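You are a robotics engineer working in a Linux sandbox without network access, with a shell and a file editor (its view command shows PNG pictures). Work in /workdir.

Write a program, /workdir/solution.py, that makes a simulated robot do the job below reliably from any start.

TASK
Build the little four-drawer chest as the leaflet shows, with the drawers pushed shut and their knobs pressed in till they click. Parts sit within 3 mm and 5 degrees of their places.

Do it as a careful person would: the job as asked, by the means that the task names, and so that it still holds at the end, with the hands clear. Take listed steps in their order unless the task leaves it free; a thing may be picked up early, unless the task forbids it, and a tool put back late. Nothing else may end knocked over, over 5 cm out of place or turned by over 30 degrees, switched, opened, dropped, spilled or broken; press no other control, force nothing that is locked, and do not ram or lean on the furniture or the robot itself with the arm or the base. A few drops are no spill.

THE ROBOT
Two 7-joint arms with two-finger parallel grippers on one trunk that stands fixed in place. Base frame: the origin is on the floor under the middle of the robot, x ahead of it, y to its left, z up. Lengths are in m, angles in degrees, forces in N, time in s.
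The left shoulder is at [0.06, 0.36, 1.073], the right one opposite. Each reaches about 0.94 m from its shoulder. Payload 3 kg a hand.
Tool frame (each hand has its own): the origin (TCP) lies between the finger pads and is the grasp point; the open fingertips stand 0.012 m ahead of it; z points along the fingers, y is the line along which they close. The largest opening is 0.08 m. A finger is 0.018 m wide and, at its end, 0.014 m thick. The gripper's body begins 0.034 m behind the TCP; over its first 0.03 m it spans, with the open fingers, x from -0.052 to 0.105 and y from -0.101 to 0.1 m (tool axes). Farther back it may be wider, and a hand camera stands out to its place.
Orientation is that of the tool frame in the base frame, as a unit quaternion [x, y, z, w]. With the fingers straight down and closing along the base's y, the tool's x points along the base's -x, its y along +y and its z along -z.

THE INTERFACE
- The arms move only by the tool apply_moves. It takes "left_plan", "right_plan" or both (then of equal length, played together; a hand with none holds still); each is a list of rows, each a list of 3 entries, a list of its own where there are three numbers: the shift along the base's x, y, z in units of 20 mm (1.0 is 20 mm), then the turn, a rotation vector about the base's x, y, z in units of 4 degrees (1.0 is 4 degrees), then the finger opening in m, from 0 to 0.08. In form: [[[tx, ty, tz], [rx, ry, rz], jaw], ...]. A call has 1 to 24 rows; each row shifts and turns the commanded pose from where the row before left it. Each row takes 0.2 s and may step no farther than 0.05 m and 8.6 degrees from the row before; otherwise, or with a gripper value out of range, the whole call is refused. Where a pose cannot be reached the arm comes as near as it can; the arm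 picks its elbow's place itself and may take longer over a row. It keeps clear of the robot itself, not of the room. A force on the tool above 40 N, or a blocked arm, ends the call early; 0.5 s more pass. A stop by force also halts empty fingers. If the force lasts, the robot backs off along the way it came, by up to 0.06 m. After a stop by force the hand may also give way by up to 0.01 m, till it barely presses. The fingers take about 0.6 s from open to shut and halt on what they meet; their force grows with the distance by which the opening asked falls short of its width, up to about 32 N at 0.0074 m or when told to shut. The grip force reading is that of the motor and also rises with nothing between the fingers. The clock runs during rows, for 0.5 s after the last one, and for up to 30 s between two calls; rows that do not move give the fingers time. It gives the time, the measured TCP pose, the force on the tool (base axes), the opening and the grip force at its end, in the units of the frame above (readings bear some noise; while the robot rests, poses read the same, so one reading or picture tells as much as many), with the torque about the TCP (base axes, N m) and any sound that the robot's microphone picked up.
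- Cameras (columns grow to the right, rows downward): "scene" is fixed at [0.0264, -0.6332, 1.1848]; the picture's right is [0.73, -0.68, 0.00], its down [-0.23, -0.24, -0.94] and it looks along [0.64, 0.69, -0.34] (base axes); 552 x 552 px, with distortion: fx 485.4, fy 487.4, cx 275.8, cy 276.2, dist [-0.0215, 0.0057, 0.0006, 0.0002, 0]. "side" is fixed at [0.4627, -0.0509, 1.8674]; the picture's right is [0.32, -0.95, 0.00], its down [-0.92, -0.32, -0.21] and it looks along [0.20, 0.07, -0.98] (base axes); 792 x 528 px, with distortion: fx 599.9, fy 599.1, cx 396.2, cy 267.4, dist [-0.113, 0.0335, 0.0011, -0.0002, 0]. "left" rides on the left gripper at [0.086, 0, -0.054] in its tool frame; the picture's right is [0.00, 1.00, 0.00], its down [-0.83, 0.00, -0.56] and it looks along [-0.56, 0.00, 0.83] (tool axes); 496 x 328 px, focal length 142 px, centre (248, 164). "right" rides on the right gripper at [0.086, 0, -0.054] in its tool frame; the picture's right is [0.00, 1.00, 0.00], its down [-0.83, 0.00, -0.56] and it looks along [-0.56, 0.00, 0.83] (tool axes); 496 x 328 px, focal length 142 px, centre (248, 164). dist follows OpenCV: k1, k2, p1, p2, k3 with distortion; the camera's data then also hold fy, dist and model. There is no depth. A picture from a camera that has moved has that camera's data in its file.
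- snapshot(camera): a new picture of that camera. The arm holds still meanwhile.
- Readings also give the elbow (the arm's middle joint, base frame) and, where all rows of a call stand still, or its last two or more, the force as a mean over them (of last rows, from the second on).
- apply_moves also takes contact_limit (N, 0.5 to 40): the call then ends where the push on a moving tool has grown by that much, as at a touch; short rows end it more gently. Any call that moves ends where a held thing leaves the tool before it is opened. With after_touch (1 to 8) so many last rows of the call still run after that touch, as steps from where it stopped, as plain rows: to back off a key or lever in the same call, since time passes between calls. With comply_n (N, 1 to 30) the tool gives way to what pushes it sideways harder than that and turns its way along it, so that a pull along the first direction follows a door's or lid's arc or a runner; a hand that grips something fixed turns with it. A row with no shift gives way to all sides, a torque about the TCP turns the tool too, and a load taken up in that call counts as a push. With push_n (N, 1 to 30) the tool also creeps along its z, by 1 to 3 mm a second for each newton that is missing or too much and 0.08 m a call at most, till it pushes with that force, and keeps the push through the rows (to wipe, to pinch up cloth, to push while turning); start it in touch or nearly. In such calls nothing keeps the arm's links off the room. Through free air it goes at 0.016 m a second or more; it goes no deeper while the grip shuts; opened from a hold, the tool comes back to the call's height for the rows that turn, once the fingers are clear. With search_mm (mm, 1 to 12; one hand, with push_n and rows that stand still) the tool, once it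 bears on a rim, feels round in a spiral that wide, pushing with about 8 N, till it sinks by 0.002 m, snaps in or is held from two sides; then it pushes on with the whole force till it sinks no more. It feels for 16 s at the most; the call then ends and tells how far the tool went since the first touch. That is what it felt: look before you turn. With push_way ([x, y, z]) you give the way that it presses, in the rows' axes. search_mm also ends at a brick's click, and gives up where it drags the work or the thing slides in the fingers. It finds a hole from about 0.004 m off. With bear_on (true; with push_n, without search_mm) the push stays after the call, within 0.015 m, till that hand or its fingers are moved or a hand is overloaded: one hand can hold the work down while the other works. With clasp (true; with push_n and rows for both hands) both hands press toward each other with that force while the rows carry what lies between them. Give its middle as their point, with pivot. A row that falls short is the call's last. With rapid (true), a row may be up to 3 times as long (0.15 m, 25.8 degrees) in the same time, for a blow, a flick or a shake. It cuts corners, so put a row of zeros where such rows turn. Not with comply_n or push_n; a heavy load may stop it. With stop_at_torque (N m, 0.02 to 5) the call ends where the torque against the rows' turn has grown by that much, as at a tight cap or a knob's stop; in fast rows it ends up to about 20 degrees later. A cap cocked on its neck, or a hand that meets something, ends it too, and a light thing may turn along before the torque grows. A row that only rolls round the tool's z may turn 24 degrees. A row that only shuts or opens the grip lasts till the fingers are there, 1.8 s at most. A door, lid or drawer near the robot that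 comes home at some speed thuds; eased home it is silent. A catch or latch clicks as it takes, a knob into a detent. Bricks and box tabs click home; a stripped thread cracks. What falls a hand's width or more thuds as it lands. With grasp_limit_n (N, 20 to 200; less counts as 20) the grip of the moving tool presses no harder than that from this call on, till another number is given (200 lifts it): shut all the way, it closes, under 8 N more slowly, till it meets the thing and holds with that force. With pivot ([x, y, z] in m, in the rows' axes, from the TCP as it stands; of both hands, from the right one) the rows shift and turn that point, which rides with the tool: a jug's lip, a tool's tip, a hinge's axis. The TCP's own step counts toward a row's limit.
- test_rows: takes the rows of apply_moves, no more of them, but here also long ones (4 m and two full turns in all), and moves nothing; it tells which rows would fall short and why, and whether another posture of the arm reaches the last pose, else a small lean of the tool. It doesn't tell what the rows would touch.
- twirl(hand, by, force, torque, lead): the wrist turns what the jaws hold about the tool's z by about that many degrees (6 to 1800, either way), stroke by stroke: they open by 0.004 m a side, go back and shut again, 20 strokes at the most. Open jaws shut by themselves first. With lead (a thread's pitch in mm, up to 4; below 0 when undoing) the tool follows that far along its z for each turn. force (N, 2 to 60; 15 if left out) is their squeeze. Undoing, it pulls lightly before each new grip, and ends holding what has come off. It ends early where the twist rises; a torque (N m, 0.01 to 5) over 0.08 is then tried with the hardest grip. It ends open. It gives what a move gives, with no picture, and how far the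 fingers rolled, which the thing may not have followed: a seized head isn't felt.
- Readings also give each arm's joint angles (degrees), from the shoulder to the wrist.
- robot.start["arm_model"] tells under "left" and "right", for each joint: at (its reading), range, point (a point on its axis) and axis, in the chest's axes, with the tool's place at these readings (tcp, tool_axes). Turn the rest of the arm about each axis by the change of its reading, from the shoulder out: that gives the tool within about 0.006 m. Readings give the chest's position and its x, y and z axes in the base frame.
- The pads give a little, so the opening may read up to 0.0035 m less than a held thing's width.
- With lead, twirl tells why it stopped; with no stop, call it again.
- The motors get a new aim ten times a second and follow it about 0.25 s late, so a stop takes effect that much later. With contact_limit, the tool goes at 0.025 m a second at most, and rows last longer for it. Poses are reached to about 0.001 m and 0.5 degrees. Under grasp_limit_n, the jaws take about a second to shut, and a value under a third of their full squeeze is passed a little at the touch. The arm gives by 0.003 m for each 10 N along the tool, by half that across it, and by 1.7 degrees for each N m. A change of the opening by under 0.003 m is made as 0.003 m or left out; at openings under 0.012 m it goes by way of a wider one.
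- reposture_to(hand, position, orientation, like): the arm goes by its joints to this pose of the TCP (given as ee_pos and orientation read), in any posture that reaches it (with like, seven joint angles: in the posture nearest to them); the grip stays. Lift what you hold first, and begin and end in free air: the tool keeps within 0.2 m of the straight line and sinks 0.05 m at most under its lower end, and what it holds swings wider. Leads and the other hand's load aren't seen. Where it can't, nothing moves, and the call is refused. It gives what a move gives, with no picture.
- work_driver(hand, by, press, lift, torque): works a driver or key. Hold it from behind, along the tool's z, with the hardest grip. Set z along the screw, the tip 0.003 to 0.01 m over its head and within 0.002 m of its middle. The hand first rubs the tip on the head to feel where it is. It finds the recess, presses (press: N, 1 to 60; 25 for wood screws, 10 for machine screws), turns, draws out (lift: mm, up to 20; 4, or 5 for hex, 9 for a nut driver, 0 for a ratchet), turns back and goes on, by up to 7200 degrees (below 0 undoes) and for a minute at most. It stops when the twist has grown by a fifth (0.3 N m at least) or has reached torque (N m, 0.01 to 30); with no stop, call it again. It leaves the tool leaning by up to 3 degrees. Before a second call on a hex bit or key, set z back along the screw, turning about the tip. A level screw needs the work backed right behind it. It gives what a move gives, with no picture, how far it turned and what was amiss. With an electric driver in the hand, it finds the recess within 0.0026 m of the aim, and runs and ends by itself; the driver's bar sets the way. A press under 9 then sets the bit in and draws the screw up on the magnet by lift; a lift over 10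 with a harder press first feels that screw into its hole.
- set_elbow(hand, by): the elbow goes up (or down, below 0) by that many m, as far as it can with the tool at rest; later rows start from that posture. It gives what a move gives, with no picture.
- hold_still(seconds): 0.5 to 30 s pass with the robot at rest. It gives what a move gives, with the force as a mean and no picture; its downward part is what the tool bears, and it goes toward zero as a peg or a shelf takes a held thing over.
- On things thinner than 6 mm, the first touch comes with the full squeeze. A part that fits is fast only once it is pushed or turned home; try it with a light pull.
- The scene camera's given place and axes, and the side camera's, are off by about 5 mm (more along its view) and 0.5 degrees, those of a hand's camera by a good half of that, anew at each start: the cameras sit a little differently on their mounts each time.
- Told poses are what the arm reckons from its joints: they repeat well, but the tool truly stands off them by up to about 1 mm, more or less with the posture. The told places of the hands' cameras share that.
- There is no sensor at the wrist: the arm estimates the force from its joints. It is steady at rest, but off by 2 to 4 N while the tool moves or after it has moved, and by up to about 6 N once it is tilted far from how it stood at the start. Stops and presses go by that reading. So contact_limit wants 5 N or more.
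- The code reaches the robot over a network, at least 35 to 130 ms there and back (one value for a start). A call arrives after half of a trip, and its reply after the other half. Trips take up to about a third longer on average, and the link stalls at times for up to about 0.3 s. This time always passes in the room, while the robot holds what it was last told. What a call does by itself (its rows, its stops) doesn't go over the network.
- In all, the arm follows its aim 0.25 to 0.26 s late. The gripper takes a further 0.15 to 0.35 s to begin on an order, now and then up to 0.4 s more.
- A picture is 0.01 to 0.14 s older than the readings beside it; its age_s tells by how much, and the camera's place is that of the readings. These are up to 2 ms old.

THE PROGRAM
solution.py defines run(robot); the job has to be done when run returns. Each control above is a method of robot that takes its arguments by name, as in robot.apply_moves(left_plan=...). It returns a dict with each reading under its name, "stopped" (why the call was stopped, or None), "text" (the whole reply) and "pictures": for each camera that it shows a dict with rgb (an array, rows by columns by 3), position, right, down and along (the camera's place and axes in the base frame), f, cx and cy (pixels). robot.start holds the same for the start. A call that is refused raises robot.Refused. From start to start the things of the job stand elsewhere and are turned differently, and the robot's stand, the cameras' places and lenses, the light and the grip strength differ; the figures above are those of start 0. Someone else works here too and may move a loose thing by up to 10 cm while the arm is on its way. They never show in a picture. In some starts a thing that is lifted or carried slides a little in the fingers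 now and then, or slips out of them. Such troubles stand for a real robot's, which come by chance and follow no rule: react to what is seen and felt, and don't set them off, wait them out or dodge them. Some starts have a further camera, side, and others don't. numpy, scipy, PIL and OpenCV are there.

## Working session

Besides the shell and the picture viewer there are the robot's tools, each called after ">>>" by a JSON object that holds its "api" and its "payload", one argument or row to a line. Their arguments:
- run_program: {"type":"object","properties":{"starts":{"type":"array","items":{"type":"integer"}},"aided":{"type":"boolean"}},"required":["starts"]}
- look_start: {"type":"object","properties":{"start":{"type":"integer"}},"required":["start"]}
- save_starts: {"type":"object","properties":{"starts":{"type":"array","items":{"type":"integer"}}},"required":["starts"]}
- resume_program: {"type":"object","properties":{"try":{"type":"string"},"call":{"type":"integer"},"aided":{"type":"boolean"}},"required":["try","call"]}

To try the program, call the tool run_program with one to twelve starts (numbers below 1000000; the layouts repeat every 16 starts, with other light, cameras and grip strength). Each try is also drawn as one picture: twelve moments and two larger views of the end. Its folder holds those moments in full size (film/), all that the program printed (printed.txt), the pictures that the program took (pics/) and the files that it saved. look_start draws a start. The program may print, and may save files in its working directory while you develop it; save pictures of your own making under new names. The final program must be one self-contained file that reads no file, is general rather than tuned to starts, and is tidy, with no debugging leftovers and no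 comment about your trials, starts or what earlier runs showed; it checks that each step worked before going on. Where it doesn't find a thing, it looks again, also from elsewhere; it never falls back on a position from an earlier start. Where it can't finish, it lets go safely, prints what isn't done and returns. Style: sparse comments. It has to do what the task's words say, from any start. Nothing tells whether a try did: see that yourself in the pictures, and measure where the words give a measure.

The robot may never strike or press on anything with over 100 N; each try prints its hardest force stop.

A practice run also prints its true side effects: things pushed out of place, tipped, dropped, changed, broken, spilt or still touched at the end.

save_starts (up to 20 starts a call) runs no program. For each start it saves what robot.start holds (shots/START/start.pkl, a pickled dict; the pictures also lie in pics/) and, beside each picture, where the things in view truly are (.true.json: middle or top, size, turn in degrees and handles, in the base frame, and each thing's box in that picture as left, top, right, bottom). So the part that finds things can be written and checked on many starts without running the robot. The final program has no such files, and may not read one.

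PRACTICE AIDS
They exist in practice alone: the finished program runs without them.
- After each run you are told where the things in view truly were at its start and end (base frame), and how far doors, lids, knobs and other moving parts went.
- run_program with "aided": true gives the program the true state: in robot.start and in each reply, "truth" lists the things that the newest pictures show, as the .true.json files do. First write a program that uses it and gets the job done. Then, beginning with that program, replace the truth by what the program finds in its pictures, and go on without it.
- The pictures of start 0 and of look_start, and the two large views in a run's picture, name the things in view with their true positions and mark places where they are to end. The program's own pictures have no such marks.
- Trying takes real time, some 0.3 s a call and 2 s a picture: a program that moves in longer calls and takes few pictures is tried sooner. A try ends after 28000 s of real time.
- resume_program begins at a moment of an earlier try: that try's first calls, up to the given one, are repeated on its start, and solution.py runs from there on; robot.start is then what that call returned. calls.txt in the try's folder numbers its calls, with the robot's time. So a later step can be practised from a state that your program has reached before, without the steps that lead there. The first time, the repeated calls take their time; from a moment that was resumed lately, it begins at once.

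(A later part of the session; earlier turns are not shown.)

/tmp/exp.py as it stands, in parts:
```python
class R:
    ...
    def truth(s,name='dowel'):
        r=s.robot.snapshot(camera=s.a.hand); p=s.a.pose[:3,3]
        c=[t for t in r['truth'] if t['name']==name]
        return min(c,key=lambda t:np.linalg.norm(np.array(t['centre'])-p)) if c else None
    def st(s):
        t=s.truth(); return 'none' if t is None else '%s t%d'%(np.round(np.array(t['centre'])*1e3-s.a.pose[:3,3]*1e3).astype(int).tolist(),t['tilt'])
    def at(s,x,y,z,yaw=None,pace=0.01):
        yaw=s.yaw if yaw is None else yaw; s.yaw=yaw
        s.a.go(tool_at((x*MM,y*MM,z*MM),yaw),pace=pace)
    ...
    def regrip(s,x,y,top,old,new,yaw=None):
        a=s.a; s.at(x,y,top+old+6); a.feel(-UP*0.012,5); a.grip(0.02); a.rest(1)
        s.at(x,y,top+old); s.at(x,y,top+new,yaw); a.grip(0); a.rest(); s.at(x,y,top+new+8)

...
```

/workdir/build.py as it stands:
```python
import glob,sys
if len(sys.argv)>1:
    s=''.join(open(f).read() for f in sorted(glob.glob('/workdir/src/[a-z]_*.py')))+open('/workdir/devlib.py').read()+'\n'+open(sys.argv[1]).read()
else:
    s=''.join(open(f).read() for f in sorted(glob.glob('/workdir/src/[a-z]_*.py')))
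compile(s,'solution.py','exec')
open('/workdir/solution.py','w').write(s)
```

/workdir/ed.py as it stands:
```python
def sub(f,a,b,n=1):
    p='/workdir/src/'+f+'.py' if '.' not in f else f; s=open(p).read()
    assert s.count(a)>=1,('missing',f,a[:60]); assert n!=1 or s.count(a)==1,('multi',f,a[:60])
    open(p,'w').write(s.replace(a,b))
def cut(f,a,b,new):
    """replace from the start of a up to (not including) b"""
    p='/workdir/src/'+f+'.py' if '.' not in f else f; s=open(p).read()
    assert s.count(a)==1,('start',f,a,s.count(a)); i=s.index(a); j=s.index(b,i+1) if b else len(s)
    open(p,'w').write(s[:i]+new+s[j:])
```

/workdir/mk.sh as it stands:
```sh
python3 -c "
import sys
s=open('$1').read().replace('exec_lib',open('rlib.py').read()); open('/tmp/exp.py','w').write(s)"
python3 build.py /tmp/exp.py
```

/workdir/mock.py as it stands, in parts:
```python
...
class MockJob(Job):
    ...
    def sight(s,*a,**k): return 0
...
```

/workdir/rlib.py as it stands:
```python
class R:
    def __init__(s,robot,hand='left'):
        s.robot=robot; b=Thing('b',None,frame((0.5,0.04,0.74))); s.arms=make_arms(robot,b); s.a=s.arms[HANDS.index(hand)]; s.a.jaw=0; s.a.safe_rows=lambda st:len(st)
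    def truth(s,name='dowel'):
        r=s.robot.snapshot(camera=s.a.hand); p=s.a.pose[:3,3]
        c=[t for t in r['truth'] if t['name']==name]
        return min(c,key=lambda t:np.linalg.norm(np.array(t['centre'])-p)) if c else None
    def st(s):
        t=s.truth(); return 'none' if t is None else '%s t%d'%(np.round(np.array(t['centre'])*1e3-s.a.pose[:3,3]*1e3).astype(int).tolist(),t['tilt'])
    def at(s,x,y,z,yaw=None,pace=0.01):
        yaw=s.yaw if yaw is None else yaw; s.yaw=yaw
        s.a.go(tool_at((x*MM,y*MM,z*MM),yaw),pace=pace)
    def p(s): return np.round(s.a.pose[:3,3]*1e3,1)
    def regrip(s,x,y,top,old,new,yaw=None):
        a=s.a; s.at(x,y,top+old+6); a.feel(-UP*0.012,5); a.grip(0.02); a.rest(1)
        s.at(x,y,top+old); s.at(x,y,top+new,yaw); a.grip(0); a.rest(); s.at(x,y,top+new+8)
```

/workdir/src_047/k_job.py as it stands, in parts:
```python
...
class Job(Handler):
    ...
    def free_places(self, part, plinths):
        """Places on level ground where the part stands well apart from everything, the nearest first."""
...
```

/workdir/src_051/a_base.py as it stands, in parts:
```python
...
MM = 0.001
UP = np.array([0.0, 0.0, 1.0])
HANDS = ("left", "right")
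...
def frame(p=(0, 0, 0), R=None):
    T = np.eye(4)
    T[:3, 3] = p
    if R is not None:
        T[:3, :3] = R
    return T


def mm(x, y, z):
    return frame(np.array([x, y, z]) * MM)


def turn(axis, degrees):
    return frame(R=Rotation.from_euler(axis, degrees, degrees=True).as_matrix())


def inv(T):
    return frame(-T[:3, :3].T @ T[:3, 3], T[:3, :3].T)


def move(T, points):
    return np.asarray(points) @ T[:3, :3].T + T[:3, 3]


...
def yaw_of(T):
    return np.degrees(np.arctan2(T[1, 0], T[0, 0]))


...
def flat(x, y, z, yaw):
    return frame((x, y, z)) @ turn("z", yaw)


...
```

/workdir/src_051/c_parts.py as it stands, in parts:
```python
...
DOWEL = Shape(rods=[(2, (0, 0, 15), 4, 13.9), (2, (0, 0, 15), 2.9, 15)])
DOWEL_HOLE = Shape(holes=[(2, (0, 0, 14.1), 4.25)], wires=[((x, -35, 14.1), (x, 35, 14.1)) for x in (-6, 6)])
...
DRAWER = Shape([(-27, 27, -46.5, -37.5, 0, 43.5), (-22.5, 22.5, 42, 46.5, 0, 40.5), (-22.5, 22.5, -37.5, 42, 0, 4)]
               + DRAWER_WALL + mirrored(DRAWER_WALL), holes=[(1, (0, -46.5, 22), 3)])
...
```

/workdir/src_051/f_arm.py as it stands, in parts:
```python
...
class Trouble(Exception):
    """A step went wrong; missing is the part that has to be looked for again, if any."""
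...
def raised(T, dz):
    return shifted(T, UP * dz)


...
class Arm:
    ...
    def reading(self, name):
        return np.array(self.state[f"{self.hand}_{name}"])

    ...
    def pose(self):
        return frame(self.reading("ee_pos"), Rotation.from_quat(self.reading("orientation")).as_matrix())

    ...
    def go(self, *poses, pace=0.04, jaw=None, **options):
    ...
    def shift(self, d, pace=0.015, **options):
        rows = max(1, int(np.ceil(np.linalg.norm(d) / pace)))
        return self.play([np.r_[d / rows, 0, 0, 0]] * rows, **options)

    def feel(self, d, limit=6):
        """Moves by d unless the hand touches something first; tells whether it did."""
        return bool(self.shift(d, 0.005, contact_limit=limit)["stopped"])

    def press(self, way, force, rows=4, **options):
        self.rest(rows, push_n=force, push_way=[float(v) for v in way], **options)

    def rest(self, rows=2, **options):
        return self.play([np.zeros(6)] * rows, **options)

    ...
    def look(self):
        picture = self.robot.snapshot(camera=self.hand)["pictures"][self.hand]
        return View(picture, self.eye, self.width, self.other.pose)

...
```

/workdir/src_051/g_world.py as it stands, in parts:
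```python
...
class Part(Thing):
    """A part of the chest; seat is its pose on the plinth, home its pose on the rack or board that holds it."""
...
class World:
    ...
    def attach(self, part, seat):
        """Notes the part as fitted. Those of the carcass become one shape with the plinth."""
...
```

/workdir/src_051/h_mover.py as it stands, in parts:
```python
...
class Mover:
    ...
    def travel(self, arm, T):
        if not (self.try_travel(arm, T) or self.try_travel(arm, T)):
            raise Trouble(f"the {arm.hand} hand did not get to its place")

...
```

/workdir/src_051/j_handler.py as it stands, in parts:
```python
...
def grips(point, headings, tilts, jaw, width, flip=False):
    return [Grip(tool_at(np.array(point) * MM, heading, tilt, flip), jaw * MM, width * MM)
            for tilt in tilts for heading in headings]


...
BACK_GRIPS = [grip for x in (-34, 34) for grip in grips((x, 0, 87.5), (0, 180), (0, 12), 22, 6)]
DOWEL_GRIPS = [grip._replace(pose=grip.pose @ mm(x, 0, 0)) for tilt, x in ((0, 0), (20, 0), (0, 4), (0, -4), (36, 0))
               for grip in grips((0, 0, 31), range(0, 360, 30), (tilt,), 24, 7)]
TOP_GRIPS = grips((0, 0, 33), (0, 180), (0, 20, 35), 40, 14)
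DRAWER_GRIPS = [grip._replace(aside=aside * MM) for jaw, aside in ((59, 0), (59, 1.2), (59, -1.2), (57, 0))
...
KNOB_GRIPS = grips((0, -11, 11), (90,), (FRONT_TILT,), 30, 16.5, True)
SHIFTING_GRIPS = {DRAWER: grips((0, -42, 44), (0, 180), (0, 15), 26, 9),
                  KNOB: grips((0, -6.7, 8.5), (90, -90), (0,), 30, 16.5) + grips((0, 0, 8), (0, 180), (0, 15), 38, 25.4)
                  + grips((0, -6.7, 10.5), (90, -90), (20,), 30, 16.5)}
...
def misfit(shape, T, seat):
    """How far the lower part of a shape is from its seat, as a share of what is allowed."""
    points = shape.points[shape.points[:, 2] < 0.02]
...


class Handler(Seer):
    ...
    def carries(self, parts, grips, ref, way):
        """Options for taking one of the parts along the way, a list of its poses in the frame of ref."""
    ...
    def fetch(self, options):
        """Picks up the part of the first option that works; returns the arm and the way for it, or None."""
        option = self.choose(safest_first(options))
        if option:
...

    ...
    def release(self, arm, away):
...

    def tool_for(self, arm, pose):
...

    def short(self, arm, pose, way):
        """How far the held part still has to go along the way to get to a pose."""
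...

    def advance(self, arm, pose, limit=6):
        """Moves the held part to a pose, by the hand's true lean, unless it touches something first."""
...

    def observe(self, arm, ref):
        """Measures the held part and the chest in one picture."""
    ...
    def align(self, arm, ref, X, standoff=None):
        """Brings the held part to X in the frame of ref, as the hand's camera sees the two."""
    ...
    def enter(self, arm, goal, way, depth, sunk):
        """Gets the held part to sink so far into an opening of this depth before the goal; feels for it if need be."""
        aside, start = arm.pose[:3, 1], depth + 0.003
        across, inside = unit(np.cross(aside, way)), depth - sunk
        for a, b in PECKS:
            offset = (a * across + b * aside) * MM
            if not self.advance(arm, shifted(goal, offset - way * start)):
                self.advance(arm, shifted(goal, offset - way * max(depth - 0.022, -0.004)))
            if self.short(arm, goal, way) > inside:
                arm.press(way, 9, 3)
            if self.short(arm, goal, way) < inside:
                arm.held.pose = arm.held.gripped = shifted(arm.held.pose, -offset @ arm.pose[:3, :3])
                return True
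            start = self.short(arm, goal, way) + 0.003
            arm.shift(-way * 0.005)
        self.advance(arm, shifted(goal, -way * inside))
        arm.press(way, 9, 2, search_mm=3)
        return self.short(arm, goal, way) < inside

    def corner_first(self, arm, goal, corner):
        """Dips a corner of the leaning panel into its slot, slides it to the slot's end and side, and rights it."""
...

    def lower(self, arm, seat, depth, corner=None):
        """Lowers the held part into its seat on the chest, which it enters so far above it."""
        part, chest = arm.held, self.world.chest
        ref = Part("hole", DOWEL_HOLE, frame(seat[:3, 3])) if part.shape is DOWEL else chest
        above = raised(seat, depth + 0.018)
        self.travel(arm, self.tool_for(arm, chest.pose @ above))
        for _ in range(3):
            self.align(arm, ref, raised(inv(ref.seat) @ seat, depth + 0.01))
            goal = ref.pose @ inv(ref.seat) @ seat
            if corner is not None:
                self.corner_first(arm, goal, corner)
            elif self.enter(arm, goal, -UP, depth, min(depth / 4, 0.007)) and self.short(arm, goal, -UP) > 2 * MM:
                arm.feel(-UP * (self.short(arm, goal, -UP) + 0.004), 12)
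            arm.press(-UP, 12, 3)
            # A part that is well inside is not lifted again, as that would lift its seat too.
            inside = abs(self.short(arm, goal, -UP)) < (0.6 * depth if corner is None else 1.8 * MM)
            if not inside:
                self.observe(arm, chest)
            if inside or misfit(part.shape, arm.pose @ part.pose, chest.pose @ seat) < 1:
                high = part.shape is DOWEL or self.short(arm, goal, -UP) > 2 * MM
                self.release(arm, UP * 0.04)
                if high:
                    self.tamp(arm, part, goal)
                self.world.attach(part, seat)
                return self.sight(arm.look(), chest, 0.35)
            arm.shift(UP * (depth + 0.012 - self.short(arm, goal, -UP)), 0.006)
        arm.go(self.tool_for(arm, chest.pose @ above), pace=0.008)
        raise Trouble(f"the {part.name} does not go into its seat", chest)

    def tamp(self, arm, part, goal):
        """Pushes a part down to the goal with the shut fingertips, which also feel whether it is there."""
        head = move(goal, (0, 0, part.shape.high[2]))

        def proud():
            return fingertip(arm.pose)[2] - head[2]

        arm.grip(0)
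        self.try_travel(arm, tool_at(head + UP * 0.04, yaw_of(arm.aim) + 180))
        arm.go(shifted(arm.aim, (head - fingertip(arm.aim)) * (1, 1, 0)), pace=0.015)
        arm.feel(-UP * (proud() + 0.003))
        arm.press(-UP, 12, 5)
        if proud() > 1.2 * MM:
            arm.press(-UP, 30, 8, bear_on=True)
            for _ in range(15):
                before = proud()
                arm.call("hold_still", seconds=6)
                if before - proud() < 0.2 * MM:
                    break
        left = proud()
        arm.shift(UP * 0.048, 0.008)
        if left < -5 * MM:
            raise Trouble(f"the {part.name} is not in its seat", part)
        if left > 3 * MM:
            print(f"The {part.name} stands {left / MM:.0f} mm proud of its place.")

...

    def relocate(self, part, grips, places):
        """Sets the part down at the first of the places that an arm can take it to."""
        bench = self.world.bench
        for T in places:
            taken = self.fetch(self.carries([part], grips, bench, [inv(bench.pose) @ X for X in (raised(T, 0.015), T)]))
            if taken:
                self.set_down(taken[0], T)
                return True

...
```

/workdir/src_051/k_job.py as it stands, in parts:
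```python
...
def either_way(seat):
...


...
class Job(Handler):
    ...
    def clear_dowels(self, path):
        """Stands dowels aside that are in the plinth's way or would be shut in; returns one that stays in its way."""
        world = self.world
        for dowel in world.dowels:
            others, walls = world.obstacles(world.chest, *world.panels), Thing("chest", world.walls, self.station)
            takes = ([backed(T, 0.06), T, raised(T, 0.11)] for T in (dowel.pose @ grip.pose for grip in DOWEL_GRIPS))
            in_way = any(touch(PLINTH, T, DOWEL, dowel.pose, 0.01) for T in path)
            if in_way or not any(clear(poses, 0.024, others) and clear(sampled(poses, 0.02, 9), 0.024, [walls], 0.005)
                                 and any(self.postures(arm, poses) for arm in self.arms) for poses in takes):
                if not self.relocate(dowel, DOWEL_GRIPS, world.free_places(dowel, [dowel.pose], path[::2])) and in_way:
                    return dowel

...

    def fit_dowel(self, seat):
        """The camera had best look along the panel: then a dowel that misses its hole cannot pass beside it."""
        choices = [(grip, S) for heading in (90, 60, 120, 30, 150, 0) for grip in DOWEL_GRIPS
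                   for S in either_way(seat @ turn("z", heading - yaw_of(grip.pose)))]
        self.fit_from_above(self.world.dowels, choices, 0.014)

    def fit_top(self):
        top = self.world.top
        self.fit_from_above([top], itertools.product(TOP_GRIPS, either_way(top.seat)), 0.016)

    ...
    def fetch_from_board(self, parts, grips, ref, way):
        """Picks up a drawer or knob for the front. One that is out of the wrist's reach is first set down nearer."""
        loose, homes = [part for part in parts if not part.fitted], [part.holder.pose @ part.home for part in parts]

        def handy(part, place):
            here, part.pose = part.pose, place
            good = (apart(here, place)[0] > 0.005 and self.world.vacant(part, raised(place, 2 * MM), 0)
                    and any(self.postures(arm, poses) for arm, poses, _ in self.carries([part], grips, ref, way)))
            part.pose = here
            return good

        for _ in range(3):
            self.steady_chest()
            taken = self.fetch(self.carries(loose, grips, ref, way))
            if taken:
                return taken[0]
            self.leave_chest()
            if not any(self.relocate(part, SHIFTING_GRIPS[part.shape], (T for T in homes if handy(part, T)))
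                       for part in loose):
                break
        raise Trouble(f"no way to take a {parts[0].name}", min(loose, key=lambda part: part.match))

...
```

```bash
cd /workdir; cat > r5.py <<'E'
exec_lib
def run(robot):
    s=robot.start; hand=min(HANDS,key=lambda h:s[h+'_gripper_width'])
    r=R(robot,hand); a=r.a; r.yaw=yaw_of(a.pose)+180; Y=r.yaw; g=31
    name=min(('left side panel','right side panel'),key=lambda n:abs(r.truth(n)['centre'][1]-a.pose[1,3]) if r.truth(n) else 9)
    def hole():
        P=r.truth(name); return move(flat(*P['centre'],P['yaw']),(-0.003 if name[0]=='l' else 0.003,-0.003,0))*1e3,move(turn('z',P['yaw']),(0,-1,0))
    H,front=hole(); X,W,_=r.p()+front*15
    r.regrip(X,W,858,g,22,Y); g=22; print(hand,name,round(Y),a.reading('grasp_force'),r.st())
    for F in (12,16,20,25):
        r.at(X,W,858+g+3); a.feel(-UP*0.008,5); p=r.p(); a.press(-UP,F,4); d=r.p()-p; f=a.force; a.shift(UP*0.018)
        print(F,'z%.1f'%(p[2]-858-g),np.round(d,1),f,r.st(),r.truth(name)['centre'])
    t=r.truth(); off=np.array(t['centre'])*1e3-r.p(); hx,hy,_=hole()[0]-off
    r.at(hx+1.5,hy,858+g+3); a.feel(-UP*0.012,6); out=['z%.1f'%(r.p()[2]-858-g)]
    for F,o in ((12,{}),(12,{'search_mm':3}),(16,{}),(20,{})):
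        p=r.p(); t0=a.state['time_s']; rep=a.rest(4,push_n=F,push_way=[0,0,-1],**o); out.append('%d %s %.0fs %s'%(F,np.round(r.p()-p,1),a.state['time_s']-t0,(rep['stopped'] or '')[30:60]))
    print(out,r.st(),r.truth(name))
E
sh mk.sh r5.py
```

```text
(no output)
```

>>> {"api": "resume_program", "payload": {
  "try": "051_start67",
  "call": 264,
  "aided": true
}}

```text
start 67: the program ran to its end; ended at 414 s after 49 calls; force stops 0; side effects: cc left is still touched; cc dowel1 is still touched; picture: runs/058_start67/film.png
truly, at the start (base frame, m): chest plinth middle [0.875, 0.051, 0.751], turned -179.0 degrees; left side panel middle [0.688, 0.412, 0.801], turned -90.0 degrees; right side panel middle [0.688, 0.288, 0.801], turned -90.0 degrees; middle panel middle [0.685, 0.35, 0.801], turned -90.0 degrees; back panel middle [0.7, 0.21, 0.797], turned 0.0 degrees; dowel middle [0.785, 0.235, 0.764], turned 38.0 degrees; dowel middle [0.724, 0.146, 0.755], turned 115.0 degrees; chest top middle [0.833, 0.362, 0.768], turned 88.0 degrees; small drawer middle [0.832, -0.121, 0.771], turned -90.0 degrees; small drawer middle [0.832, -0.194, 0.771], turned -90.0 degrees; small drawer middle [0.832, -0.267, 0.771], turned -90.0 degrees; small drawer middle [0.832, -0.34, 0.771], turned -90.0 degrees; drawer knob middle [0.706, -0.12, 0.758], turned -90.0 degrees; drawer knob middle [0.706, -0.193, 0.758], turned -90.0 degrees; drawer knob middle [0.706, -0.266, 0.758], turned -90.0 degrees; drawer knob middle [0.706, -0.339, 0.758], turned -90.0 degrees
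truly, at the end (base frame, m): chest plinth middle [0.727, 0.065, 0.751], turned -90.0 degrees; left side panel middle [0.73, 0.129, 0.806], turned -90.0 degrees; right side panel middle [0.731, 0.001, 0.806], turned -90.0 degrees; middle panel middle [0.724, 0.065, 0.806], turned -90.0 degrees; back panel middle [0.774, 0.064, 0.81], turned -90.0 degrees; dowel middle [0.785, 0.235, 0.764], turned 38.0 degrees; dowel middle [0.733, 0.13, 0.873], turned -57.0 degrees; chest top middle [0.833, 0.362, 0.768], turned 88.0 degrees; small drawer middle [0.832, -0.121, 0.771], turned -90.0 degrees; small drawer middle [0.832, -0.194, 0.771], turned -90.0 degrees; small drawer middle [0.832, -0.267, 0.771], turned -90.0 degrees; small drawer middle [0.832, -0.34, 0.771], turned -90.0 degrees; drawer knob middle [0.706, -0.12, 0.758], turned -90.0 degrees; drawer knob middle [0.706, -0.193, 0.758], turned -90.0 degrees; drawer knob middle [0.706, -0.266, 0.758], turned -90.0 degrees; drawer knob middle [0.706, -0.339, 0.758], turned -90.0 degrees
left left side panel 180 21.4 [-1, 0, -7] t0
12 z0.1 [ 0.6 -0.6 -0.3] [-1.5  0.8 10.9] [-1, 0, -6] t0 [0.731, 0.129, 0.806]
16 z-0.1 [ 0.4 -1.4 -0.1] [-4.2  2.5 16.7] [-1, 0, -6] t0 [0.731, 0.129, 0.806]
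20 z-0.3 [ 1.2 -1.1 -0.5] [-2.9  1.2 18.9] [-2, 0, -5] t3 [0.731, 0.129, 0.806]
25 z-1.1 [ 0.8 -1.7 -8.6] [ 0.2  0.1 10.3] [-3, 0, 3] t0 [0.731, 0.128, 0.806]
['z-8.9', '12 [ 0.1 -0.6 -0.9] 1s ', '12 [ 2.3  0.3 -0.3] 17s ', '16 [ 0.1 -0.3 -0.1] 2s ', '20 [-0.1 -0.7  0.2] 1s '] [-2, 0, 3] t0 {'name': 'left side panel', 'centre': [0.73, 0.129, 0.806], 'size': [0.018, 0.106, 0.104], 'yaw': -90.0, 'tilt': 0, 'foot_top_z': [0.754, 0.858]}
```

>>> {"api": "resume_program", "payload": {
  "try": "051_start68",
  "call": 242,
  "aided": true
}}

```text
start 68: the program ran to its end; ended at 360 s after 49 calls; force stops 0; side effects: cc left is still touched; cc dowel0 is still touched; picture: runs/059_start68/film.png
truly, at the start (base frame, m): chest plinth middle [0.758, -0.007, 0.751], turned 84.0 degrees; left side panel middle [0.634, 0.356, 0.801], turned -89.0 degrees; right side panel middle [0.635, 0.232, 0.801], turned -89.0 degrees; middle panel middle [0.632, 0.294, 0.801], turned -89.0 degrees; back panel middle [0.648, 0.154, 0.797], turned 1.0 degrees; dowel middle [0.642, 0.033, 0.755], turned -110.0 degrees; dowel middle [0.752, 0.129, 0.764], turned -27.0 degrees; chest top middle [0.796, 0.301, 0.768], turned -89.0 degrees; small drawer middle [0.782, -0.171, 0.771], turned -90.0 degrees; small drawer middle [0.782, -0.244, 0.771], turned -90.0 degrees; small drawer middle [0.782, -0.317, 0.771], turned -90.0 degrees; small drawer middle [0.782, -0.39, 0.771], turned -90.0 degrees; drawer knob middle [0.656, -0.17, 0.758], turned -90.0 degrees; drawer knob middle [0.656, -0.243, 0.758], turned -90.0 degrees; drawer knob middle [0.656, -0.316, 0.758], turned -90.0 degrees; drawer knob middle [0.656, -0.389, 0.758], turned -90.0 degrees
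truly, at the end (base frame, m): chest plinth middle [0.679, 0.018, 0.751], turned -89.0 degrees; left side panel middle [0.681, 0.08, 0.806], turned -89.0 degrees; right side panel middle [0.684, -0.048, 0.806], turned -89.0 degrees; middle panel middle [0.676, 0.018, 0.806], turned -88.0 degrees; back panel middle [0.726, 0.017, 0.812], turned -89.0 degrees; dowel middle [0.679, 0.08, 0.865], turned 80.0 degrees; dowel middle [0.752, 0.129, 0.764], turned -27.0 degrees; chest top middle [0.796, 0.301, 0.768], turned -89.0 degrees; small drawer middle [0.782, -0.171, 0.771], turned -90.0 degrees; small drawer middle [0.782, -0.244, 0.771], turned -90.0 degrees; small drawer middle [0.782, -0.317, 0.771], turned -90.0 degrees; small drawer middle [0.782, -0.39, 0.771], turned -90.0 degrees; drawer knob middle [0.656, -0.17, 0.758], turned -90.0 degrees; drawer knob middle [0.656, -0.243, 0.758], turned -90.0 degrees; drawer knob middle [0.656, -0.316, 0.758], turned -90.0 degrees; drawer knob middle [0.656, -0.389, 0.758], turned -90.0 degrees
left left side panel 182 27.7 [0, 0, -7] t1
12 z0.1 [ 0.3 -1.   0.3] [-5.7  0.8 11.5] [-1, 0, -7] t1 [0.68, 0.081, 0.806]
16 z0.3 [ 0.4 -1.1 -0.3] [-6.7  1.  15.5] [0, 0, -8] t1 [0.68, 0.081, 0.806]
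20 z0.1 [ 0.6 -0.9 -0.2] [-7.1 -0.7 19.7] [-1, 0, -7] t1 [0.681, 0.081, 0.806]
25 z0.2 [ 1.7 -1.3 -1.1] [-5.3  1.2 23. ] [-1, 0, -5] t3 [0.68, 0.081, 0.806]
['z-3.9', '12 [ 0.3 -0.6 -2.5] 1s ', '12 [ 0.2 -1.4 -2.2] 17s ', '16 [-0.1 -0.8 -0.2] 1s ', '20 [ 0.3 -0.2 -0.3] 1s '] [-1, -1, -6] t4 {'name': 'left side panel', 'centre': [0.681, 0.08, 0.806], 'size': [0.018, 0.106, 0.104], 'yaw': -89.0, 'tilt': 3, 'foot_top_z': [0.754, 0.858]}
```

```bash
cd /workdir; sed -n 12,98p src/g_world.py; sed -n 110,208p src/h_mover.py
```

```text
class Part(Thing):
    """A part of the chest; seat is its pose on the plinth, home its pose on the rack or board that holds it."""

    def __init__(self, name, shape, seat=None, holder=None, home=None):
        super().__init__(name, shape)
        self.seat, self.holder, self.home = seat, holder, home
        self.fitted, self.origin, self.gripped, self.colours = False, None, None, None


class World:
    def __init__(self):
        self.bench, self.leaflet = Thing("bench", BENCH), Thing("leaflet", BENCH)
        self.rack, self.board = rack, board = Thing("rack", RACK), Thing("board", BOARD)
        self.chest = Part("plinth", PLINTH, np.eye(4))
        self.panels = [Part("left side panel", LEFT_SIDE, mm(-PITCH, 3, 14), rack, mm(-99, -82, 9)),
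                       Part("right side panel", RIGHT_SIDE, mm(PITCH, 3, 14), rack, mm(31, -82, 9)),
                       Part("middle panel", MIDDLE, mm(0, -3.5, 14), rack, mm(-34, -85, 9)),
                       Part("back panel", BACK, mm(0, 47.3, 22), rack, mm(106, -70, 9) @ turn("z", 90))]
        self.dowels = [Part("dowel", DOWEL) for _ in DOWEL_SEATS]
        self.top = Part("top", TOP, mm(0, 0, 118))
        self.drawers = [Part("drawer", DRAWER, None, board, mm(x, 47, 9)) for x in COLUMNS]
        self.knobs = [Part("knob", KNOB, None, board, mm(x - 0.6, -79, 18)) for x in COLUMNS]
        self.parts = [self.chest, *self.panels, *self.dowels, self.top, *self.drawers, *self.knobs]
        self.walls = joined([(PLINTH, np.eye(4))] + [(part.shape, part.seat) for part in self.panels])
        self.carcass = joined([(self.walls, np.eye(4)), (TOP, self.top.seat)])

    @property
    def level(self):
        return self.bench.pose[2, 3]

    @property
    def scene(self):
        """Everything with a known pose that can hide something."""
        return [t for t in [self.rack, self.board] + self.parts if t.pose is not None]

    @property
    def fitted(self):
        return [part for part in self.parts if part.fitted]

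    def obstacles(self, *but):
        return [t for t in self.scene + [self.bench, self.leaflet] if t.pose is not None and not t.hand and t not in but]

    def ground(self, points):
        """The height of the flat surface under the points."""
        over = [(np.abs(move(inv(t.pose), points)) < t.shape.high)[..., :2].all(-1) for t in (self.rack, self.board)]
        return self.level + 9 * MM * np.any(over, 0)

    def stood(self, pose, shape):
        """The pose raised or lowered till the shape rests on the surface under its middle."""
        return raised(pose, self.ground(move(pose, shape.middle)) - move(pose, shape.points)[:, 2].min())

    def vacant(self, part, pose, margin=-2.5 * MM):
        core = move(pose, 0.75 * part.shape.points + 0.25 * part.shape.middle)
        return not any(touch(part.shape, pose, t.shape, t.pose, margin)
                       or t in self.parts and t.shape.distance(move(inv(t.pose), core)).min() == 0
                       for t in self.obstacles(part, self.leaflet, *self.fitted * (part is self.chest)))

    def gap_middle(self, x):
        """The bench's y halfway between rack and board at its x, and the side that the rack is on."""
        back, sides = inv(self.bench.pose), []
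        for plate in (self.rack, self.board):
            points = move(back @ plate.pose, plate.shape.points)
            points = points[np.abs(points[:, 0] - x) < 0.08]
            sides.append(points[np.abs(points[:, 1]).argmin(), 1])
        return np.mean(sides), np.sign(sides[0] - sides[1])

    def free_places(self, part, rests, plinths=()):
        """Places on level ground where the part, turned like one of the rests, stands well apart. The nearest first."""
        points = np.vstack([move(t.pose, t.shape.points) for t in self.obstacles(part, self.bench, self.leaflet)])
        points = np.vstack([points[points[:, 2] > self.level + 0.012]] + [move(T, PLINTH.points) for T in plinths])
        tree, shape, places = cKDTree(points[:, :2]), part.shape, []
        spots = np.mgrid[0.035:0.2 + 0.1 * (not plinths):0.012, -0.4:0.4:0.012, 0:1].reshape(3, -1).T
        spots = move(self.bench.pose, spots[np.abs(spots[:, 1] - self.gap_middle(0.14)[0]) > 0.145 * bool(plinths)])
        spots = spots[tree.query(spots[:, :2])[0] > 0.034]
        for p, rest in itertools.product(spots[np.argsort(np.linalg.norm(spots - part.pose[:3, 3], axis=1))], rests):
            T = self.stood(frame(p, rest[:3, :3]) @ frame(-shape.middle), shape)
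            plan = move(T, shape.points[::9])
            margin = np.vstack([plan + (a, b, 0) for a in (-0.008, 0.008) for b in (-0.008, 0.008)])
            if (all(np.any(np.greater(apart(T, other), (shape.radius / 2 + 0.017, 1))) for other in places)
                    and tree.query(plan[:, :2])[0].min() > 0.028 and np.ptp(self.ground(margin)) == 0
                    and move(inv(self.bench.pose), plan)[:, 0].min() > 0 and self.vacant(part, raised(T, 0.002), 0)
                    and not any(touch(PLINTH, P, shape, T) for P in plinths)):
                places.append(T)
                yield T
                if len(places) == 8 * len(rests):
                    return

        home = self.home(arm)
        if arm is not self.steadying and apart(arm.pose, home)[0] > 0.03:
            arm.raise_elbow()
            if not self.try_travel(arm, home, may_strain=False) and not arm.held:
                self.reposture(arm, home, REST_POSTURE)

    def leave_chest(self):
        if self.steadying:
            arm, self.steadying = self.steadying, None
            arm.shift(UP * 0.04, 0.008)
            self.retire(arm)

    def swing_up(self, arm):
        """Lifts the hand by turning the whole arm about its shoulder, which no limit of the wrist can hinder."""
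        shoulder, way = arm.chain.shoulder, [arm.pose]
        axis = unit(np.cross(arm.pose[:3, 3] - shoulder, UP))
        step = frame(shoulder, Rotation.from_rotvec(0.06 * axis).as_matrix()) @ frame(-shoulder)
        while way[-1][2, 3] < self.world.level + 0.26 and len(way) < 20:
            way.append(step @ way[-1])
        if clear(way, arm.width, self.obstacles(arm), 0.005) and arm.can_follow(*way):
            return not arm.go(*way)["stopped"]

    def reposture(self, arm, T, like):
        here, home = arm.pose, self.home(arm)[:3, 3]
        places = (home, (home + here[:3, 3]) / 2 + 0.07 * UP)
        starts = [self.aloft(arm, here)] + [frame(p, here[:3, :3]) for p in places]
        try:
            if any(self.try_travel(arm, start, may_strain=False) for start in starts) or self.swing_up(arm):
                leeway = arm.leeway(np.linspace(arm.joints, like, 9))
                return leeway.min() >= min(0, leeway[0]) and bool(arm.reposture(T, like))
        except Trouble:
            return False

    def ease(self, arm, poses, q):
        """For each posture at the first pose: its least margin, in degrees, while it follows the poses."""
        things = self.world.obstacles(self.world.leaflet)
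        worst = np.full(len(q), 25.0)
        for T in sampled(poses, 0.08, 20)[1:] or poses:
            alive = worst > 0
            if not alive.any():
                break
            q = q.copy()
            q[alive], reached, joints = arm.chain.solve(T, q[alive], 5)
            forearm = np.linspace(joints[:, 3], joints[:, 5], 4, axis=1)
            room = np.min([t.shape.distance(move(inv(t.pose), forearm)) for t in things], (0, 2)) - 0.07
            elbow = np.min([joints[:, 3, 2] - arm.chain.shoulder[2] + 0.06, 0.115 - arm.chain.swing(joints),
                            arm.leeway(q[alive]) - 0.01], 0)
            twist = 75 - np.degrees(np.abs(q[alive, 2]))
            worst[alive] = np.min([worst[alive], arm.chain.margin(q[alive]), twist, room * 500, elbow * 200], 0) * reached
        return worst

    def postures(self, arm, poses):
        """Postures at the first pose from which the arm can follow the poses, the easiest first."""
        if not in_range(arm, poses):
            return []
        seeds = np.random.default_rng(0).uniform(*arm.chain.limits.T, (32, 7)) * (0.3, 0.5, 0.2, 1, 1, 0.8, 1)
        seeds[:, 0] += np.arctan2(*(poses[0][:2, 3] - arm.chain.shoulder[:2])[::-1])
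        q, reached, _ = arm.chain.solve(poses[0], seeds, 30)
        q = q[reached & (np.abs(q[:, 2]) < 1.2)]
        ease = self.ease(arm, poses[:1] + poses, q)
        kept = []
        for i in np.argsort(10 * np.abs(q[:, 2]) + 2 * np.abs(q[:, 4]) - ease):
            if ease[i] > 3 and all(np.abs(q[i] - other).max() > 0.5 for other in kept):
                kept.append(q[i])
        return kept

    def can_do(self, arm, poses):
        way = self.route(arm, poses[0])
        onward = poses[1:2] if arm.other.held else poses[1:]  # a hand that hands something over is gone by then
        return way is not None and arm.can_follow(*way, *onward)

    def choose(self, options):
        """The first option that its arm can follow, after a change of posture if need be; None if there is none."""
        later = []
        for arm in set(self.arms) - {self.steadying}:
            arm.raise_elbow()
        for option in options:
            arm, poses, _ = option
            if not in_range(arm, poses):
                continue
            levels = (max(arm.pose[2, 3], self.world.level + 0.18), poses[0][2, 3] + 0.03)
            ways = ([arm.pose, at_height(arm.pose, z), at_height(poses[0], z)] + poses for z in levels)
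            if any(self.ease(arm, way, arm.joints[None])[0] > 3 for way in ways):
                self.retire(arm.other)
                if self.can_do(arm, poses):
                    return option
            later.append(option)
            if len(later) % 6 == 0 and (option := self.choose_posture(later[-6:])):
                return option
        return self.choose_posture(later[len(later) // 6 * 6:])

    def choose_posture(self, options):
        for option in options:
            arm, poses, _ = option
            high = self.aloft(arm, poses[0])
            for q in [] if arm.held else self.postures(arm, [high] + poses)[:2]:
                self.retire(arm.other)
                if self.reposture(arm, high, q) and self.can_do(arm, poses):
                    return option
```

```bash
cd /workdir; cat ed.py; python3 - <<'E'
from ed import *
sub('src/j_handler.py','''DOWEL_GRIPS = [grip._replace(pose=grip.pose @ mm(x, 0, 0)) for tilt, x in ((0, 0), (20, 0), (0, 4), (0, -4), (36, 0))
               for grip in grips((0, 0, 31), range(0, 360, 30), (tilt,), 24, 7)]
''','''# A dowel has to lie along the whole pad, or it tilts when it is pressed. By its head it can only be moved aside.
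DOWEL_GRIPS, HEAD_GRIPS = ([grip._replace(pose=grip.pose @ mm(x, 0, 0))
                            for tilt, x in ((0, 0), (20, 0), (0, 4), (0, -4), (36, 0))
                            for grip in grips((0, 0, height), range(0, 360, 30), (tilt,), 24, 7)] for height in (22, 31))
''')
sub('src/j_handler.py','''SHIFTING_GRIPS = {DRAWER: grips((0, -42, 44), (0, 180), (0, 15), 26, 9),
''','''SHIFTING_GRIPS = {DOWEL: HEAD_GRIPS,
                  DRAWER: grips((0, -42, 44), (0, 180), (0, 15), 26, 9),
''')
sub('src/j_handler.py','arm.shift(-way * 0.005)','arm.shift(-way * 0.01)  # half of it only takes the push off')
cut('src/j_handler.py','    def lower(self','    def tamp(self','''    def into_hole(self, arm, goal, depth):
        """Sinks the held dowel into its hole, feeling round for it if need be. One that has slid down touches early."""
        if not self.advance(arm, raised(goal, depth + 0.003)):
            self.advance(arm, raised(goal, 0.006))
        rim = max(depth, self.short(arm, goal, -UP))
        for force, options in ((12, {}), (9, {"search_mm": 3}), (15, {})):
            if self.short(arm, goal, -UP) > rim - 0.005:
                arm.press(-UP, force, 3, **options)
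        return self.short(arm, goal, -UP) < rim - 0.0035

    def lower(self, arm, seat, depth, corner=None):
        """Lowers the held part into its seat on the chest, which it enters so far above it."""
        part, chest = arm.held, self.world.chest
        above = raised(seat, depth + 0.018)
        self.travel(arm, self.tool_for(arm, chest.pose @ above))
        for _ in range(3):
            self.align(arm, chest, raised(seat, depth + 0.01))
            goal = chest.pose @ seat
            if corner is not None:
                self.corner_first(arm, goal, corner)
            elif self.enter(arm, goal, -UP, depth, min(depth / 4, 0.007)) and self.short(arm, goal, -UP) > 2 * MM:
                arm.feel(-UP * (self.short(arm, goal, -UP) + 0.004), 12)
            arm.press(-UP, 12, 3)
            # A part that is well inside is not lifted again, as that would lift its seat too.
            inside = abs(self.short(arm, goal, -UP)) < (0.6 * depth if corner is None else 1.8 * MM)
            if not inside:
                self.observe(arm, chest)
            if inside or misfit(part.shape, arm.pose @ part.pose, chest.pose @ seat) < 1:
                return self.leave_seated(arm, seat, goal, self.short(arm, goal, -UP) > 2 * MM)
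            arm.shift(UP * (depth + 0.017 - self.short(arm, goal, -UP)), 0.006)
        arm.go(self.tool_for(arm, chest.pose @ above), pace=0.008)
        raise Trouble(f"the {part.name} does not go into its seat", chest)

    def leave_seated(self, arm, seat, goal, high):
        part = arm.held
        self.release(arm, UP * 0.043)
        if high:
            self.tamp(arm, part, goal)
        self.world.attach(part, seat)
        self.sight(arm.look(), self.world.chest, 0.35)

''')
cut('src/k_job.py','    def fit_dowel(self','    def fit_top(self','''    def fetch_dowel(self, seat):
        """The camera had best look along the panel: then a dowel that misses its hole cannot pass beside it."""
        world = self.world
        loose = [dowel for dowel in world.dowels if not dowel.fitted]
        ways = [(grip, [raised(S, 0.032), raised(S, 0.009)]) for heading in (90, 60, 120, 30, 150, 0)
                for grip in DOWEL_GRIPS for S in either_way(seat @ turn("z", heading - yaw_of(grip.pose)))]
        for _ in range(3):
            taken = self.fetch(option for grip, way in ways for option in self.carries(loose, [grip], world.chest, way))
            if taken:
                return taken
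            if not any(self.relocate(dowel, world.free_places(dowel, [dowel.pose])) for dowel in loose):
                break
        raise Trouble("no way to take a dowel", min(loose, key=lambda dowel: dowel.match))

    def fit_dowel(self, seat):
        chest, hole = self.world.chest, Part("hole", DOWEL_HOLE, seat)
        arm, (above, _) = self.fetch_dowel(seat)
        turned = frame(R=above[:3, :3])
        self.travel(arm, self.tool_for(arm, chest.pose @ above))
        for _ in range(3):
            self.align(arm, hole, raised(turned, 0.024))
            if self.into_hole(arm, hole.pose @ turned, 0.014):
                return self.leave_seated(arm, seat, hole.pose, True)
            arm.shift(UP * 0.024, 0.006)
        raise Trouble("the dowel does not go into its hole", chest)

''')
sub('src/j_handler.py','def relocate(self, part, grips, places):','def relocate(self, part, places):')
sub('src/j_handler.py','''            taken = self.fetch(self.carries([part], grips, bench, [inv(bench.pose) @ X for X in (raised(T, 0.015), T)]))
''','''            way = [inv(bench.pose) @ X for X in (raised(T, 0.015), T)]
            taken = self.fetch(self.carries([part], SHIFTING_GRIPS[part.shape], bench, way))
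''')
sub('src/k_job.py','self.relocate(dowel, DOWEL_GRIPS, world','self.relocate(dowel, world')
sub('src/k_job.py','''            if not any(self.relocate(part, SHIFTING_GRIPS[part.shape], (T for T in homes if handy(part, T)))
                       for part in loose):''','''            if not any(self.relocate(part, (T for T in homes if handy(part, T))) for part in loose):''')
E
cat mock.py | head -120; cat mall.sh
```

```text
def sub(f,a,b,n=1):
    p='/workdir/src/'+f+'.py' if '.' not in f else f; s=open(p).read()
    assert s.count(a)>=1,('missing',f,a[:60]); assert n!=1 or s.count(a)==1,('multi',f,a[:60])
    open(p,'w').write(s.replace(a,b))
def cut(f,a,b,new):
    """replace from the start of a up to (not including) b"""
    p='/workdir/src/'+f+'.py' if '.' not in f else f; s=open(p).read()
    assert s.count(a)==1,('start',f,a,s.count(a)); i=s.index(a); j=s.index(b,i+1) if b else len(s)
    open(p,'w').write(s[:i]+new+s[j:])
"""kinematic mock: perfect perception, own IK. python3 mock.py starts..."""
from lib import *
import sys,time
from tab2 import truth
class Refused(Exception): pass
class Fake:
    Refused=Refused
    def __init__(s,n):
        s.start=pickle.load(open(f'shots/{n}/start.pkl','rb')); st=s.start
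        chest=frame(st['chest position'],np.array(st['chest axes']).T)
        s.ch={h:Chain(st['arm_model'][h],chest) for h in HANDS}; s.q={h:np.radians(st[h+'_joint angles']) for h in HANDS}
        s.T={h:frame(st[h+'_ee_pos'],Rotation.from_quat(st[h+'_orientation']).as_matrix()) for h in HANDS}; s.w={h:0.08 for h in HANDS}; s.t=0; s.log=[]; s.rep=0
    def follow(s,h,plan,fine):
        T,q=s.T[h],s.q[h][None]; ok=True
        for r in plan:
            B=nudged(T,np.r_[np.array(r[0])*0.02,np.radians(r[1])*4])
            if fine: assert np.linalg.norm(r[0])<=2.5001 and np.linalg.norm(r[1])<=2.1501,r
            for X in sampled([T,B],0.05,12)[1:]:
                q,re_,_=s.ch[h].solve(X,q,5)
                if not re_[0] or s.ch[h].margin(q)[0]<8: q,re_,_=s.ch[h].solve(X,q,40)
                ok&=bool(re_[0])
            T=B
        return T,q[0],ok
    def reply(s,text=''):
        d={'stopped':None,'text':text,'time_s':s.t}
        for h in HANDS: d.update({h+'_ee_pos':s.T[h][:3,3],h+'_orientation':Rotation.from_matrix(s.T[h][:3,:3]).as_quat(),h+'_joint angles':np.degrees(s.q[h]),h+'_gripper_width':s.w[h]})
        return d
    def apply_moves(s,**k):
        h='left' if 'left_plan' in k else 'right'; plan=k[h+'_plan']; assert 0<len(plan)<=24
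        if 'contact_limit' in k and s.stop: plan=[[list(np.array(r[0])*s.stop),r[1],r[2]] for r in plan]
        s.T[h],s.q[h],ok=s.follow(h,plan,True); s.t+=0.2*len(plan)+0.6
        if not ok: print('   !short',h,show(s.T[h]),np.degrees(s.q[h]).round())
        s.w[h]=max(plan[-1][2],s.width.get(h,0))
        return s.reply('heard: snap' if k.get('push_n',0)>=12 else '')
    width={}; stop=None
    def test_rows(s,**k):
        h='left' if 'left_plan' in k else 'right'; assert len(k[h+'_plan'])<=24
        return {'text':'' if s.follow(h,k[h+'_plan'],False)[2] else 'fall short'}
    def set_elbow(s,hand,by):
        q=s.q[hand].copy(); q[2]*=0.3; q2,ok,_=s.ch[hand].solve(s.T[hand],q[None],30)
        if ok[0]: s.q[hand]=q2[0]
        return s.reply()
    def reposture_to(s,hand,position,orientation,like):
        T=frame(position,Rotation.from_quat(orientation).as_matrix()); q,ok,_=s.ch[hand].solve(T,np.radians([like]),40)
        if not ok[0]: raise Refused()
        s.T[hand],s.q[hand]=T,q[0]; s.t+=4; s.rep+=1
        return s.reply()
def layout(n):
    th=truth_things(truth(n%16)+truth(n%16+16) if n%16<6 else truth(n%16)); W={}
    for t in th:
        if not any(apart(t.pose,o.pose)[0]<0.004 for o in W.get(t.shape,[])): W.setdefault(t.shape,[]).append(t)
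    return W
EDGE={3,7,8,9,11,13,15}
class MockJob(Job):
    def find_bench(s):
        w=s.world; L=layout(s.n); Rb=turn('z',-45 if s.n%16==1 else 0)
        w.rack.pose=L[BACK][0].pose@inv(w.panels[3].home)
        ds=L[DRAWER]; M=ds[0].pose; M=min(ds,key=lambda t:(inv(M)@t.pose)[0,3]).pose; w.board.pose=M@inv(w.drawers[0].home)
        y=move(inv(Rb),(w.rack.pose[:3,3]+w.board.pose[:3,3])/2)[1]
        w.bench.pose=Rb@frame((0.595 if s.n%16 in EDGE else 0.545,y,0.74))
        w.leaflet.shape=Shape(np.array([((0.35 if s.n%16 in EDGE else 0.385)+0.3*z,0.6,-0.4,0.4,z,z+0.03) for z in np.arange(0,0.3,0.03)])/MM,step=12)
    def survey(s):
        s.views_from(SURVEY); w=s.world; L=layout(s.n); w.leaflet.pose=w.bench.pose
        for p in w.parts:
            if p.holder: p.pose=p.holder.pose@p.home
        w.chest.pose=L[PLINTH][0].pose; w.top.pose=L[TOP][0].pose
        ds=[frame(t.pose[:3,3]) for t in L[DOWEL]]
        if len(ds)<2: ds.append(w.rack.pose@mm(112,0,9))
        for d,T in zip(w.dowels,ds): d.pose=T
    def sight(s,*a,**k): return 0
    def search(s,p): pass
    def sight_held(s,*a): pass
    def choose_station(s):
        t=time.time(); super().choose_station(); X=inv(s.world.bench.pose)@s.station@inv(FACING); s.note('station(%.0f %.0f %.0f) %.1fs'%(X[0,3]*1e3,X[1,3]*1e3,yaw_of(X),time.time()-t))
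    def note(s,x): print(x,end=' ',flush=True)
    def grasp(s,arm,part,grip):
        s.note('%s:%s%s'%(arm.hand[0].upper(),part.name[:4],'*'*s.robot.rep)); s.robot.rep=0
        g=arm.grip
        def gg(j):
            s.robot.width={arm.hand:grip.width} if j==0 else {}; arm.grip=g; return g(j)
        arm.grip=gg; super().grasp(arm,part,grip)
    def release(s,arm,away): s.robot.width={}; super().release(arm,away)
    def tamp(s,*a): pass
    def strokes(s,path):
        s.note('stroke(%d)'%len(path)); return super().strokes(path)
    def set_down(s,*a): s.note("down"); super().set_down(*a)
    def steady_chest(s):
        if not s.steadying:
            super().steady_chest(); X=inv(s.world.chest.pose)@s.steadying.pose; s.note('hold(%.0f %.0f t%.0f)'%(X[0,3]*1e3,X[1,3]*1e3,np.degrees(np.arccos(min(1,-X[2,2])))))
Arm.look=lambda s:None
fit=locate=lambda *a,**k:None
import lib; lib.refine=lambda *a:1
import lib; lib.fit=lib.locate=fit; lib.misfit=lambda *a:0; World.slot_contrast=lambda *a:1
if __name__=='__main__':
  for n in map(int,sys.argv[1:]):
    t=time.time(); print('==',n,end=' '); f=Fake(n); j=MockJob(f); j.n=n
    try: j.build(); j.withdraw()
    except Trouble as e: print('TROUBLE',e,end=' ')
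    print('| sim %.0f real %.0f'%(f.t,time.time()-t))
export OMP_NUM_THREADS=1; cd /workdir; (python3 mock.py 0 1 2 3 4 5 6 7 > /tmp/m0.txt 2>&1 &  python3 mock.py 8 9 10 11 12 13 14 15 > /tmp/m1.txt 2>&1; wait); cat /tmp/m0.txt /tmp/m1.txt | sed 's/L:left L:righ L:midd L:back/PANELS/; s/R:knob R:knob R:knob R:knob/KNOBS/; s/ station([0-9 ]*) 0.[0-9]s//; s/hold(-*0 42 t0)/H/g' | cut -c1-400 | head -60
```

```bash
cd /workdir; python3 - <<'E'
from ed import *
sub('src/j_handler.py','SHIFTING_GRIPS = {DOWEL: HEAD_GRIPS,','SHIFTING_GRIPS = {DOWEL: DOWEL_GRIPS + HEAD_GRIPS,')
E
time sh mall.sh
```

```text
== 0 stroke(39) PANELS L:dowe L:dowe L:top H R:draw R:draw R:draw R:draw down H R:draw KNOBS down H R:knob | sim 656 real 15
== 1 station(100 8 20) 8.5s R:dowe* down stroke(27) R:left R:righ R:midd R:back R:dowe R:dowe R:top hold(-65 45 t30) R:draw R:draw down hold(-65 45 t30) R:draw* R:draw down hold(-65 45 t30) R:draw* R:draw down hold(-65 45 t30) R:draw R:knob R:knob down hold(-65 45 t30) R:knob** R:knob down hold(-65 45 t30) R:knob R:knob down hold(-65 45 t30) R:knob | sim 897 real 50
== 2 R:dowe down R:dowe down stroke(38) L:left* L:righ L:midd L:back L:dowe R:dowe L:top H R:draw R:draw R:draw R:draw down H R:draw* KNOBS down H R:knob | sim 736 real 20
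== 3 R:dowe down stroke(36) stroke(13) PANELS L:dowe L:dowe L:top H R:draw* R:draw R:draw R:draw down H R:draw* KNOBS* | sim 657 real 17
== 4 R:dowe down stroke(46) PANELS R:dowe L:dowe L:top H R:draw R:draw R:draw* R:draw down H R:draw R:knob R:knob R:knob down H R:knob R:knob down H R:knob* | sim 757 real 17
== 5 L:dowe down L:dowe down stroke(51) PANELS L:dowe L:dowe L:top H R:draw R:draw R:draw R:draw down H R:draw R:knob R:knob R:knob* R:knob down H R:knob | sim 736 real 20
== 6 stroke(12) PANELS L:dowe L:dowe L:top H R:draw* R:draw R:draw R:draw down H R:draw* R:knob R:knob R:knob* R:knob down H R:knob* | sim 651 real 16
== 7 L:dowe down stroke(11) PANELS L:dowe L:dowe L:top H R:draw* R:draw R:draw R:draw down H R:draw KNOBS* | sim 638 real 21
== 8 L:dowe down R:dowe down stroke(11) stroke(8) PANELS L:dowe R:dowe L:top H R:draw* R:draw R:draw R:draw down H R:draw* KNOBS down H R:knob* | sim 741 real 22
== 9 R:dowe down stroke(20) stroke(12) PANELS L:dowe L:dowe down L:dowe L:top H R:draw R:draw R:draw R:draw down H R:draw KNOBS* | sim 680 real 21
== 10 L:dowe down stroke(24) PANELS L:dowe L:dowe down L:dowe L:top H R:draw R:draw R:draw R:draw down H R:draw KNOBS* | sim 658 real 21
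== 11 L:dowe down stroke(21) stroke(13) L:left* L:righ L:midd L:back L:dowe L:dowe L:top H R:draw* R:draw R:draw R:draw down H R:draw KNOBS* | sim 662 real 26
== 12 L:dowe down stroke(19) L:left L:righ L:midd R:back L:dowe L:dowe L:top H R:draw* R:draw R:draw down H R:draw* R:draw down H R:draw R:knob R:knob* R:knob down H R:knob* R:knob down H R:knob | sim 815 real 25
== 13 L:dowe down R:dowe down stroke(33) PANELS L:dowe R:dowe L:top H R:draw R:draw R:draw R:draw down H R:draw KNOBS* | sim 696 real 19
== 14 R:dowe down R:dowe down stroke(10) PANELS L:dowe R:dowe L:top H R:draw R:draw R:draw* R:draw down H R:draw R:knob R:knob R:knob down H R:knob R:knob down H R:knob* | sim 778 real 19
== 15 R:dowe down R:dowe down stroke(12) stroke(5) PANELS R:dowe R:dowe* L:top H R:draw* R:draw R:draw R:draw R:knob R:knob* R:knob down H R:knob* R:knob down H R:knob* | sim 761 real 23
real	2m57.575s
user	5m48.055s
sys	0m0.297s
```

```bash
cd /workdir; grep -n "TROUBLE" runs/051_start70/trace.txt | head; n=$(grep -n "TROUBLE" runs/051_start70/trace.txt | sed -n 1p | cut -d: -f1); cat runs/051_start70/printed.txt | tr '\n' ' ' | cut -c1-900
```

```text
229:# TROUBLE the drawer has been moved
234:# TROUBLE the drawer has been moved
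240:# TROUBLE the fingers met something on their way to the drawer
333:# TROUBLE no way to take a drawer
349:# TROUBLE no way to take a drawer
365:# TROUBLE no way to take a drawer
381:# TROUBLE no way to take a drawer
_be16 ey70 g_p121 pan154 pan184 pan215 pan246 dow307 dow356 top384 trouble: the drawer has been moved trouble: the drawer has been moved trouble: the fingers met something on their way to the drawer trouble: no way to take a drawer trouble: no way to take a drawer trouble: no way to take a drawer trouble: no way to take a drawer Not finished: no way to take a drawer - not fitted: drawer, drawer, drawer, drawer, knob, knob, knob, knob 
```

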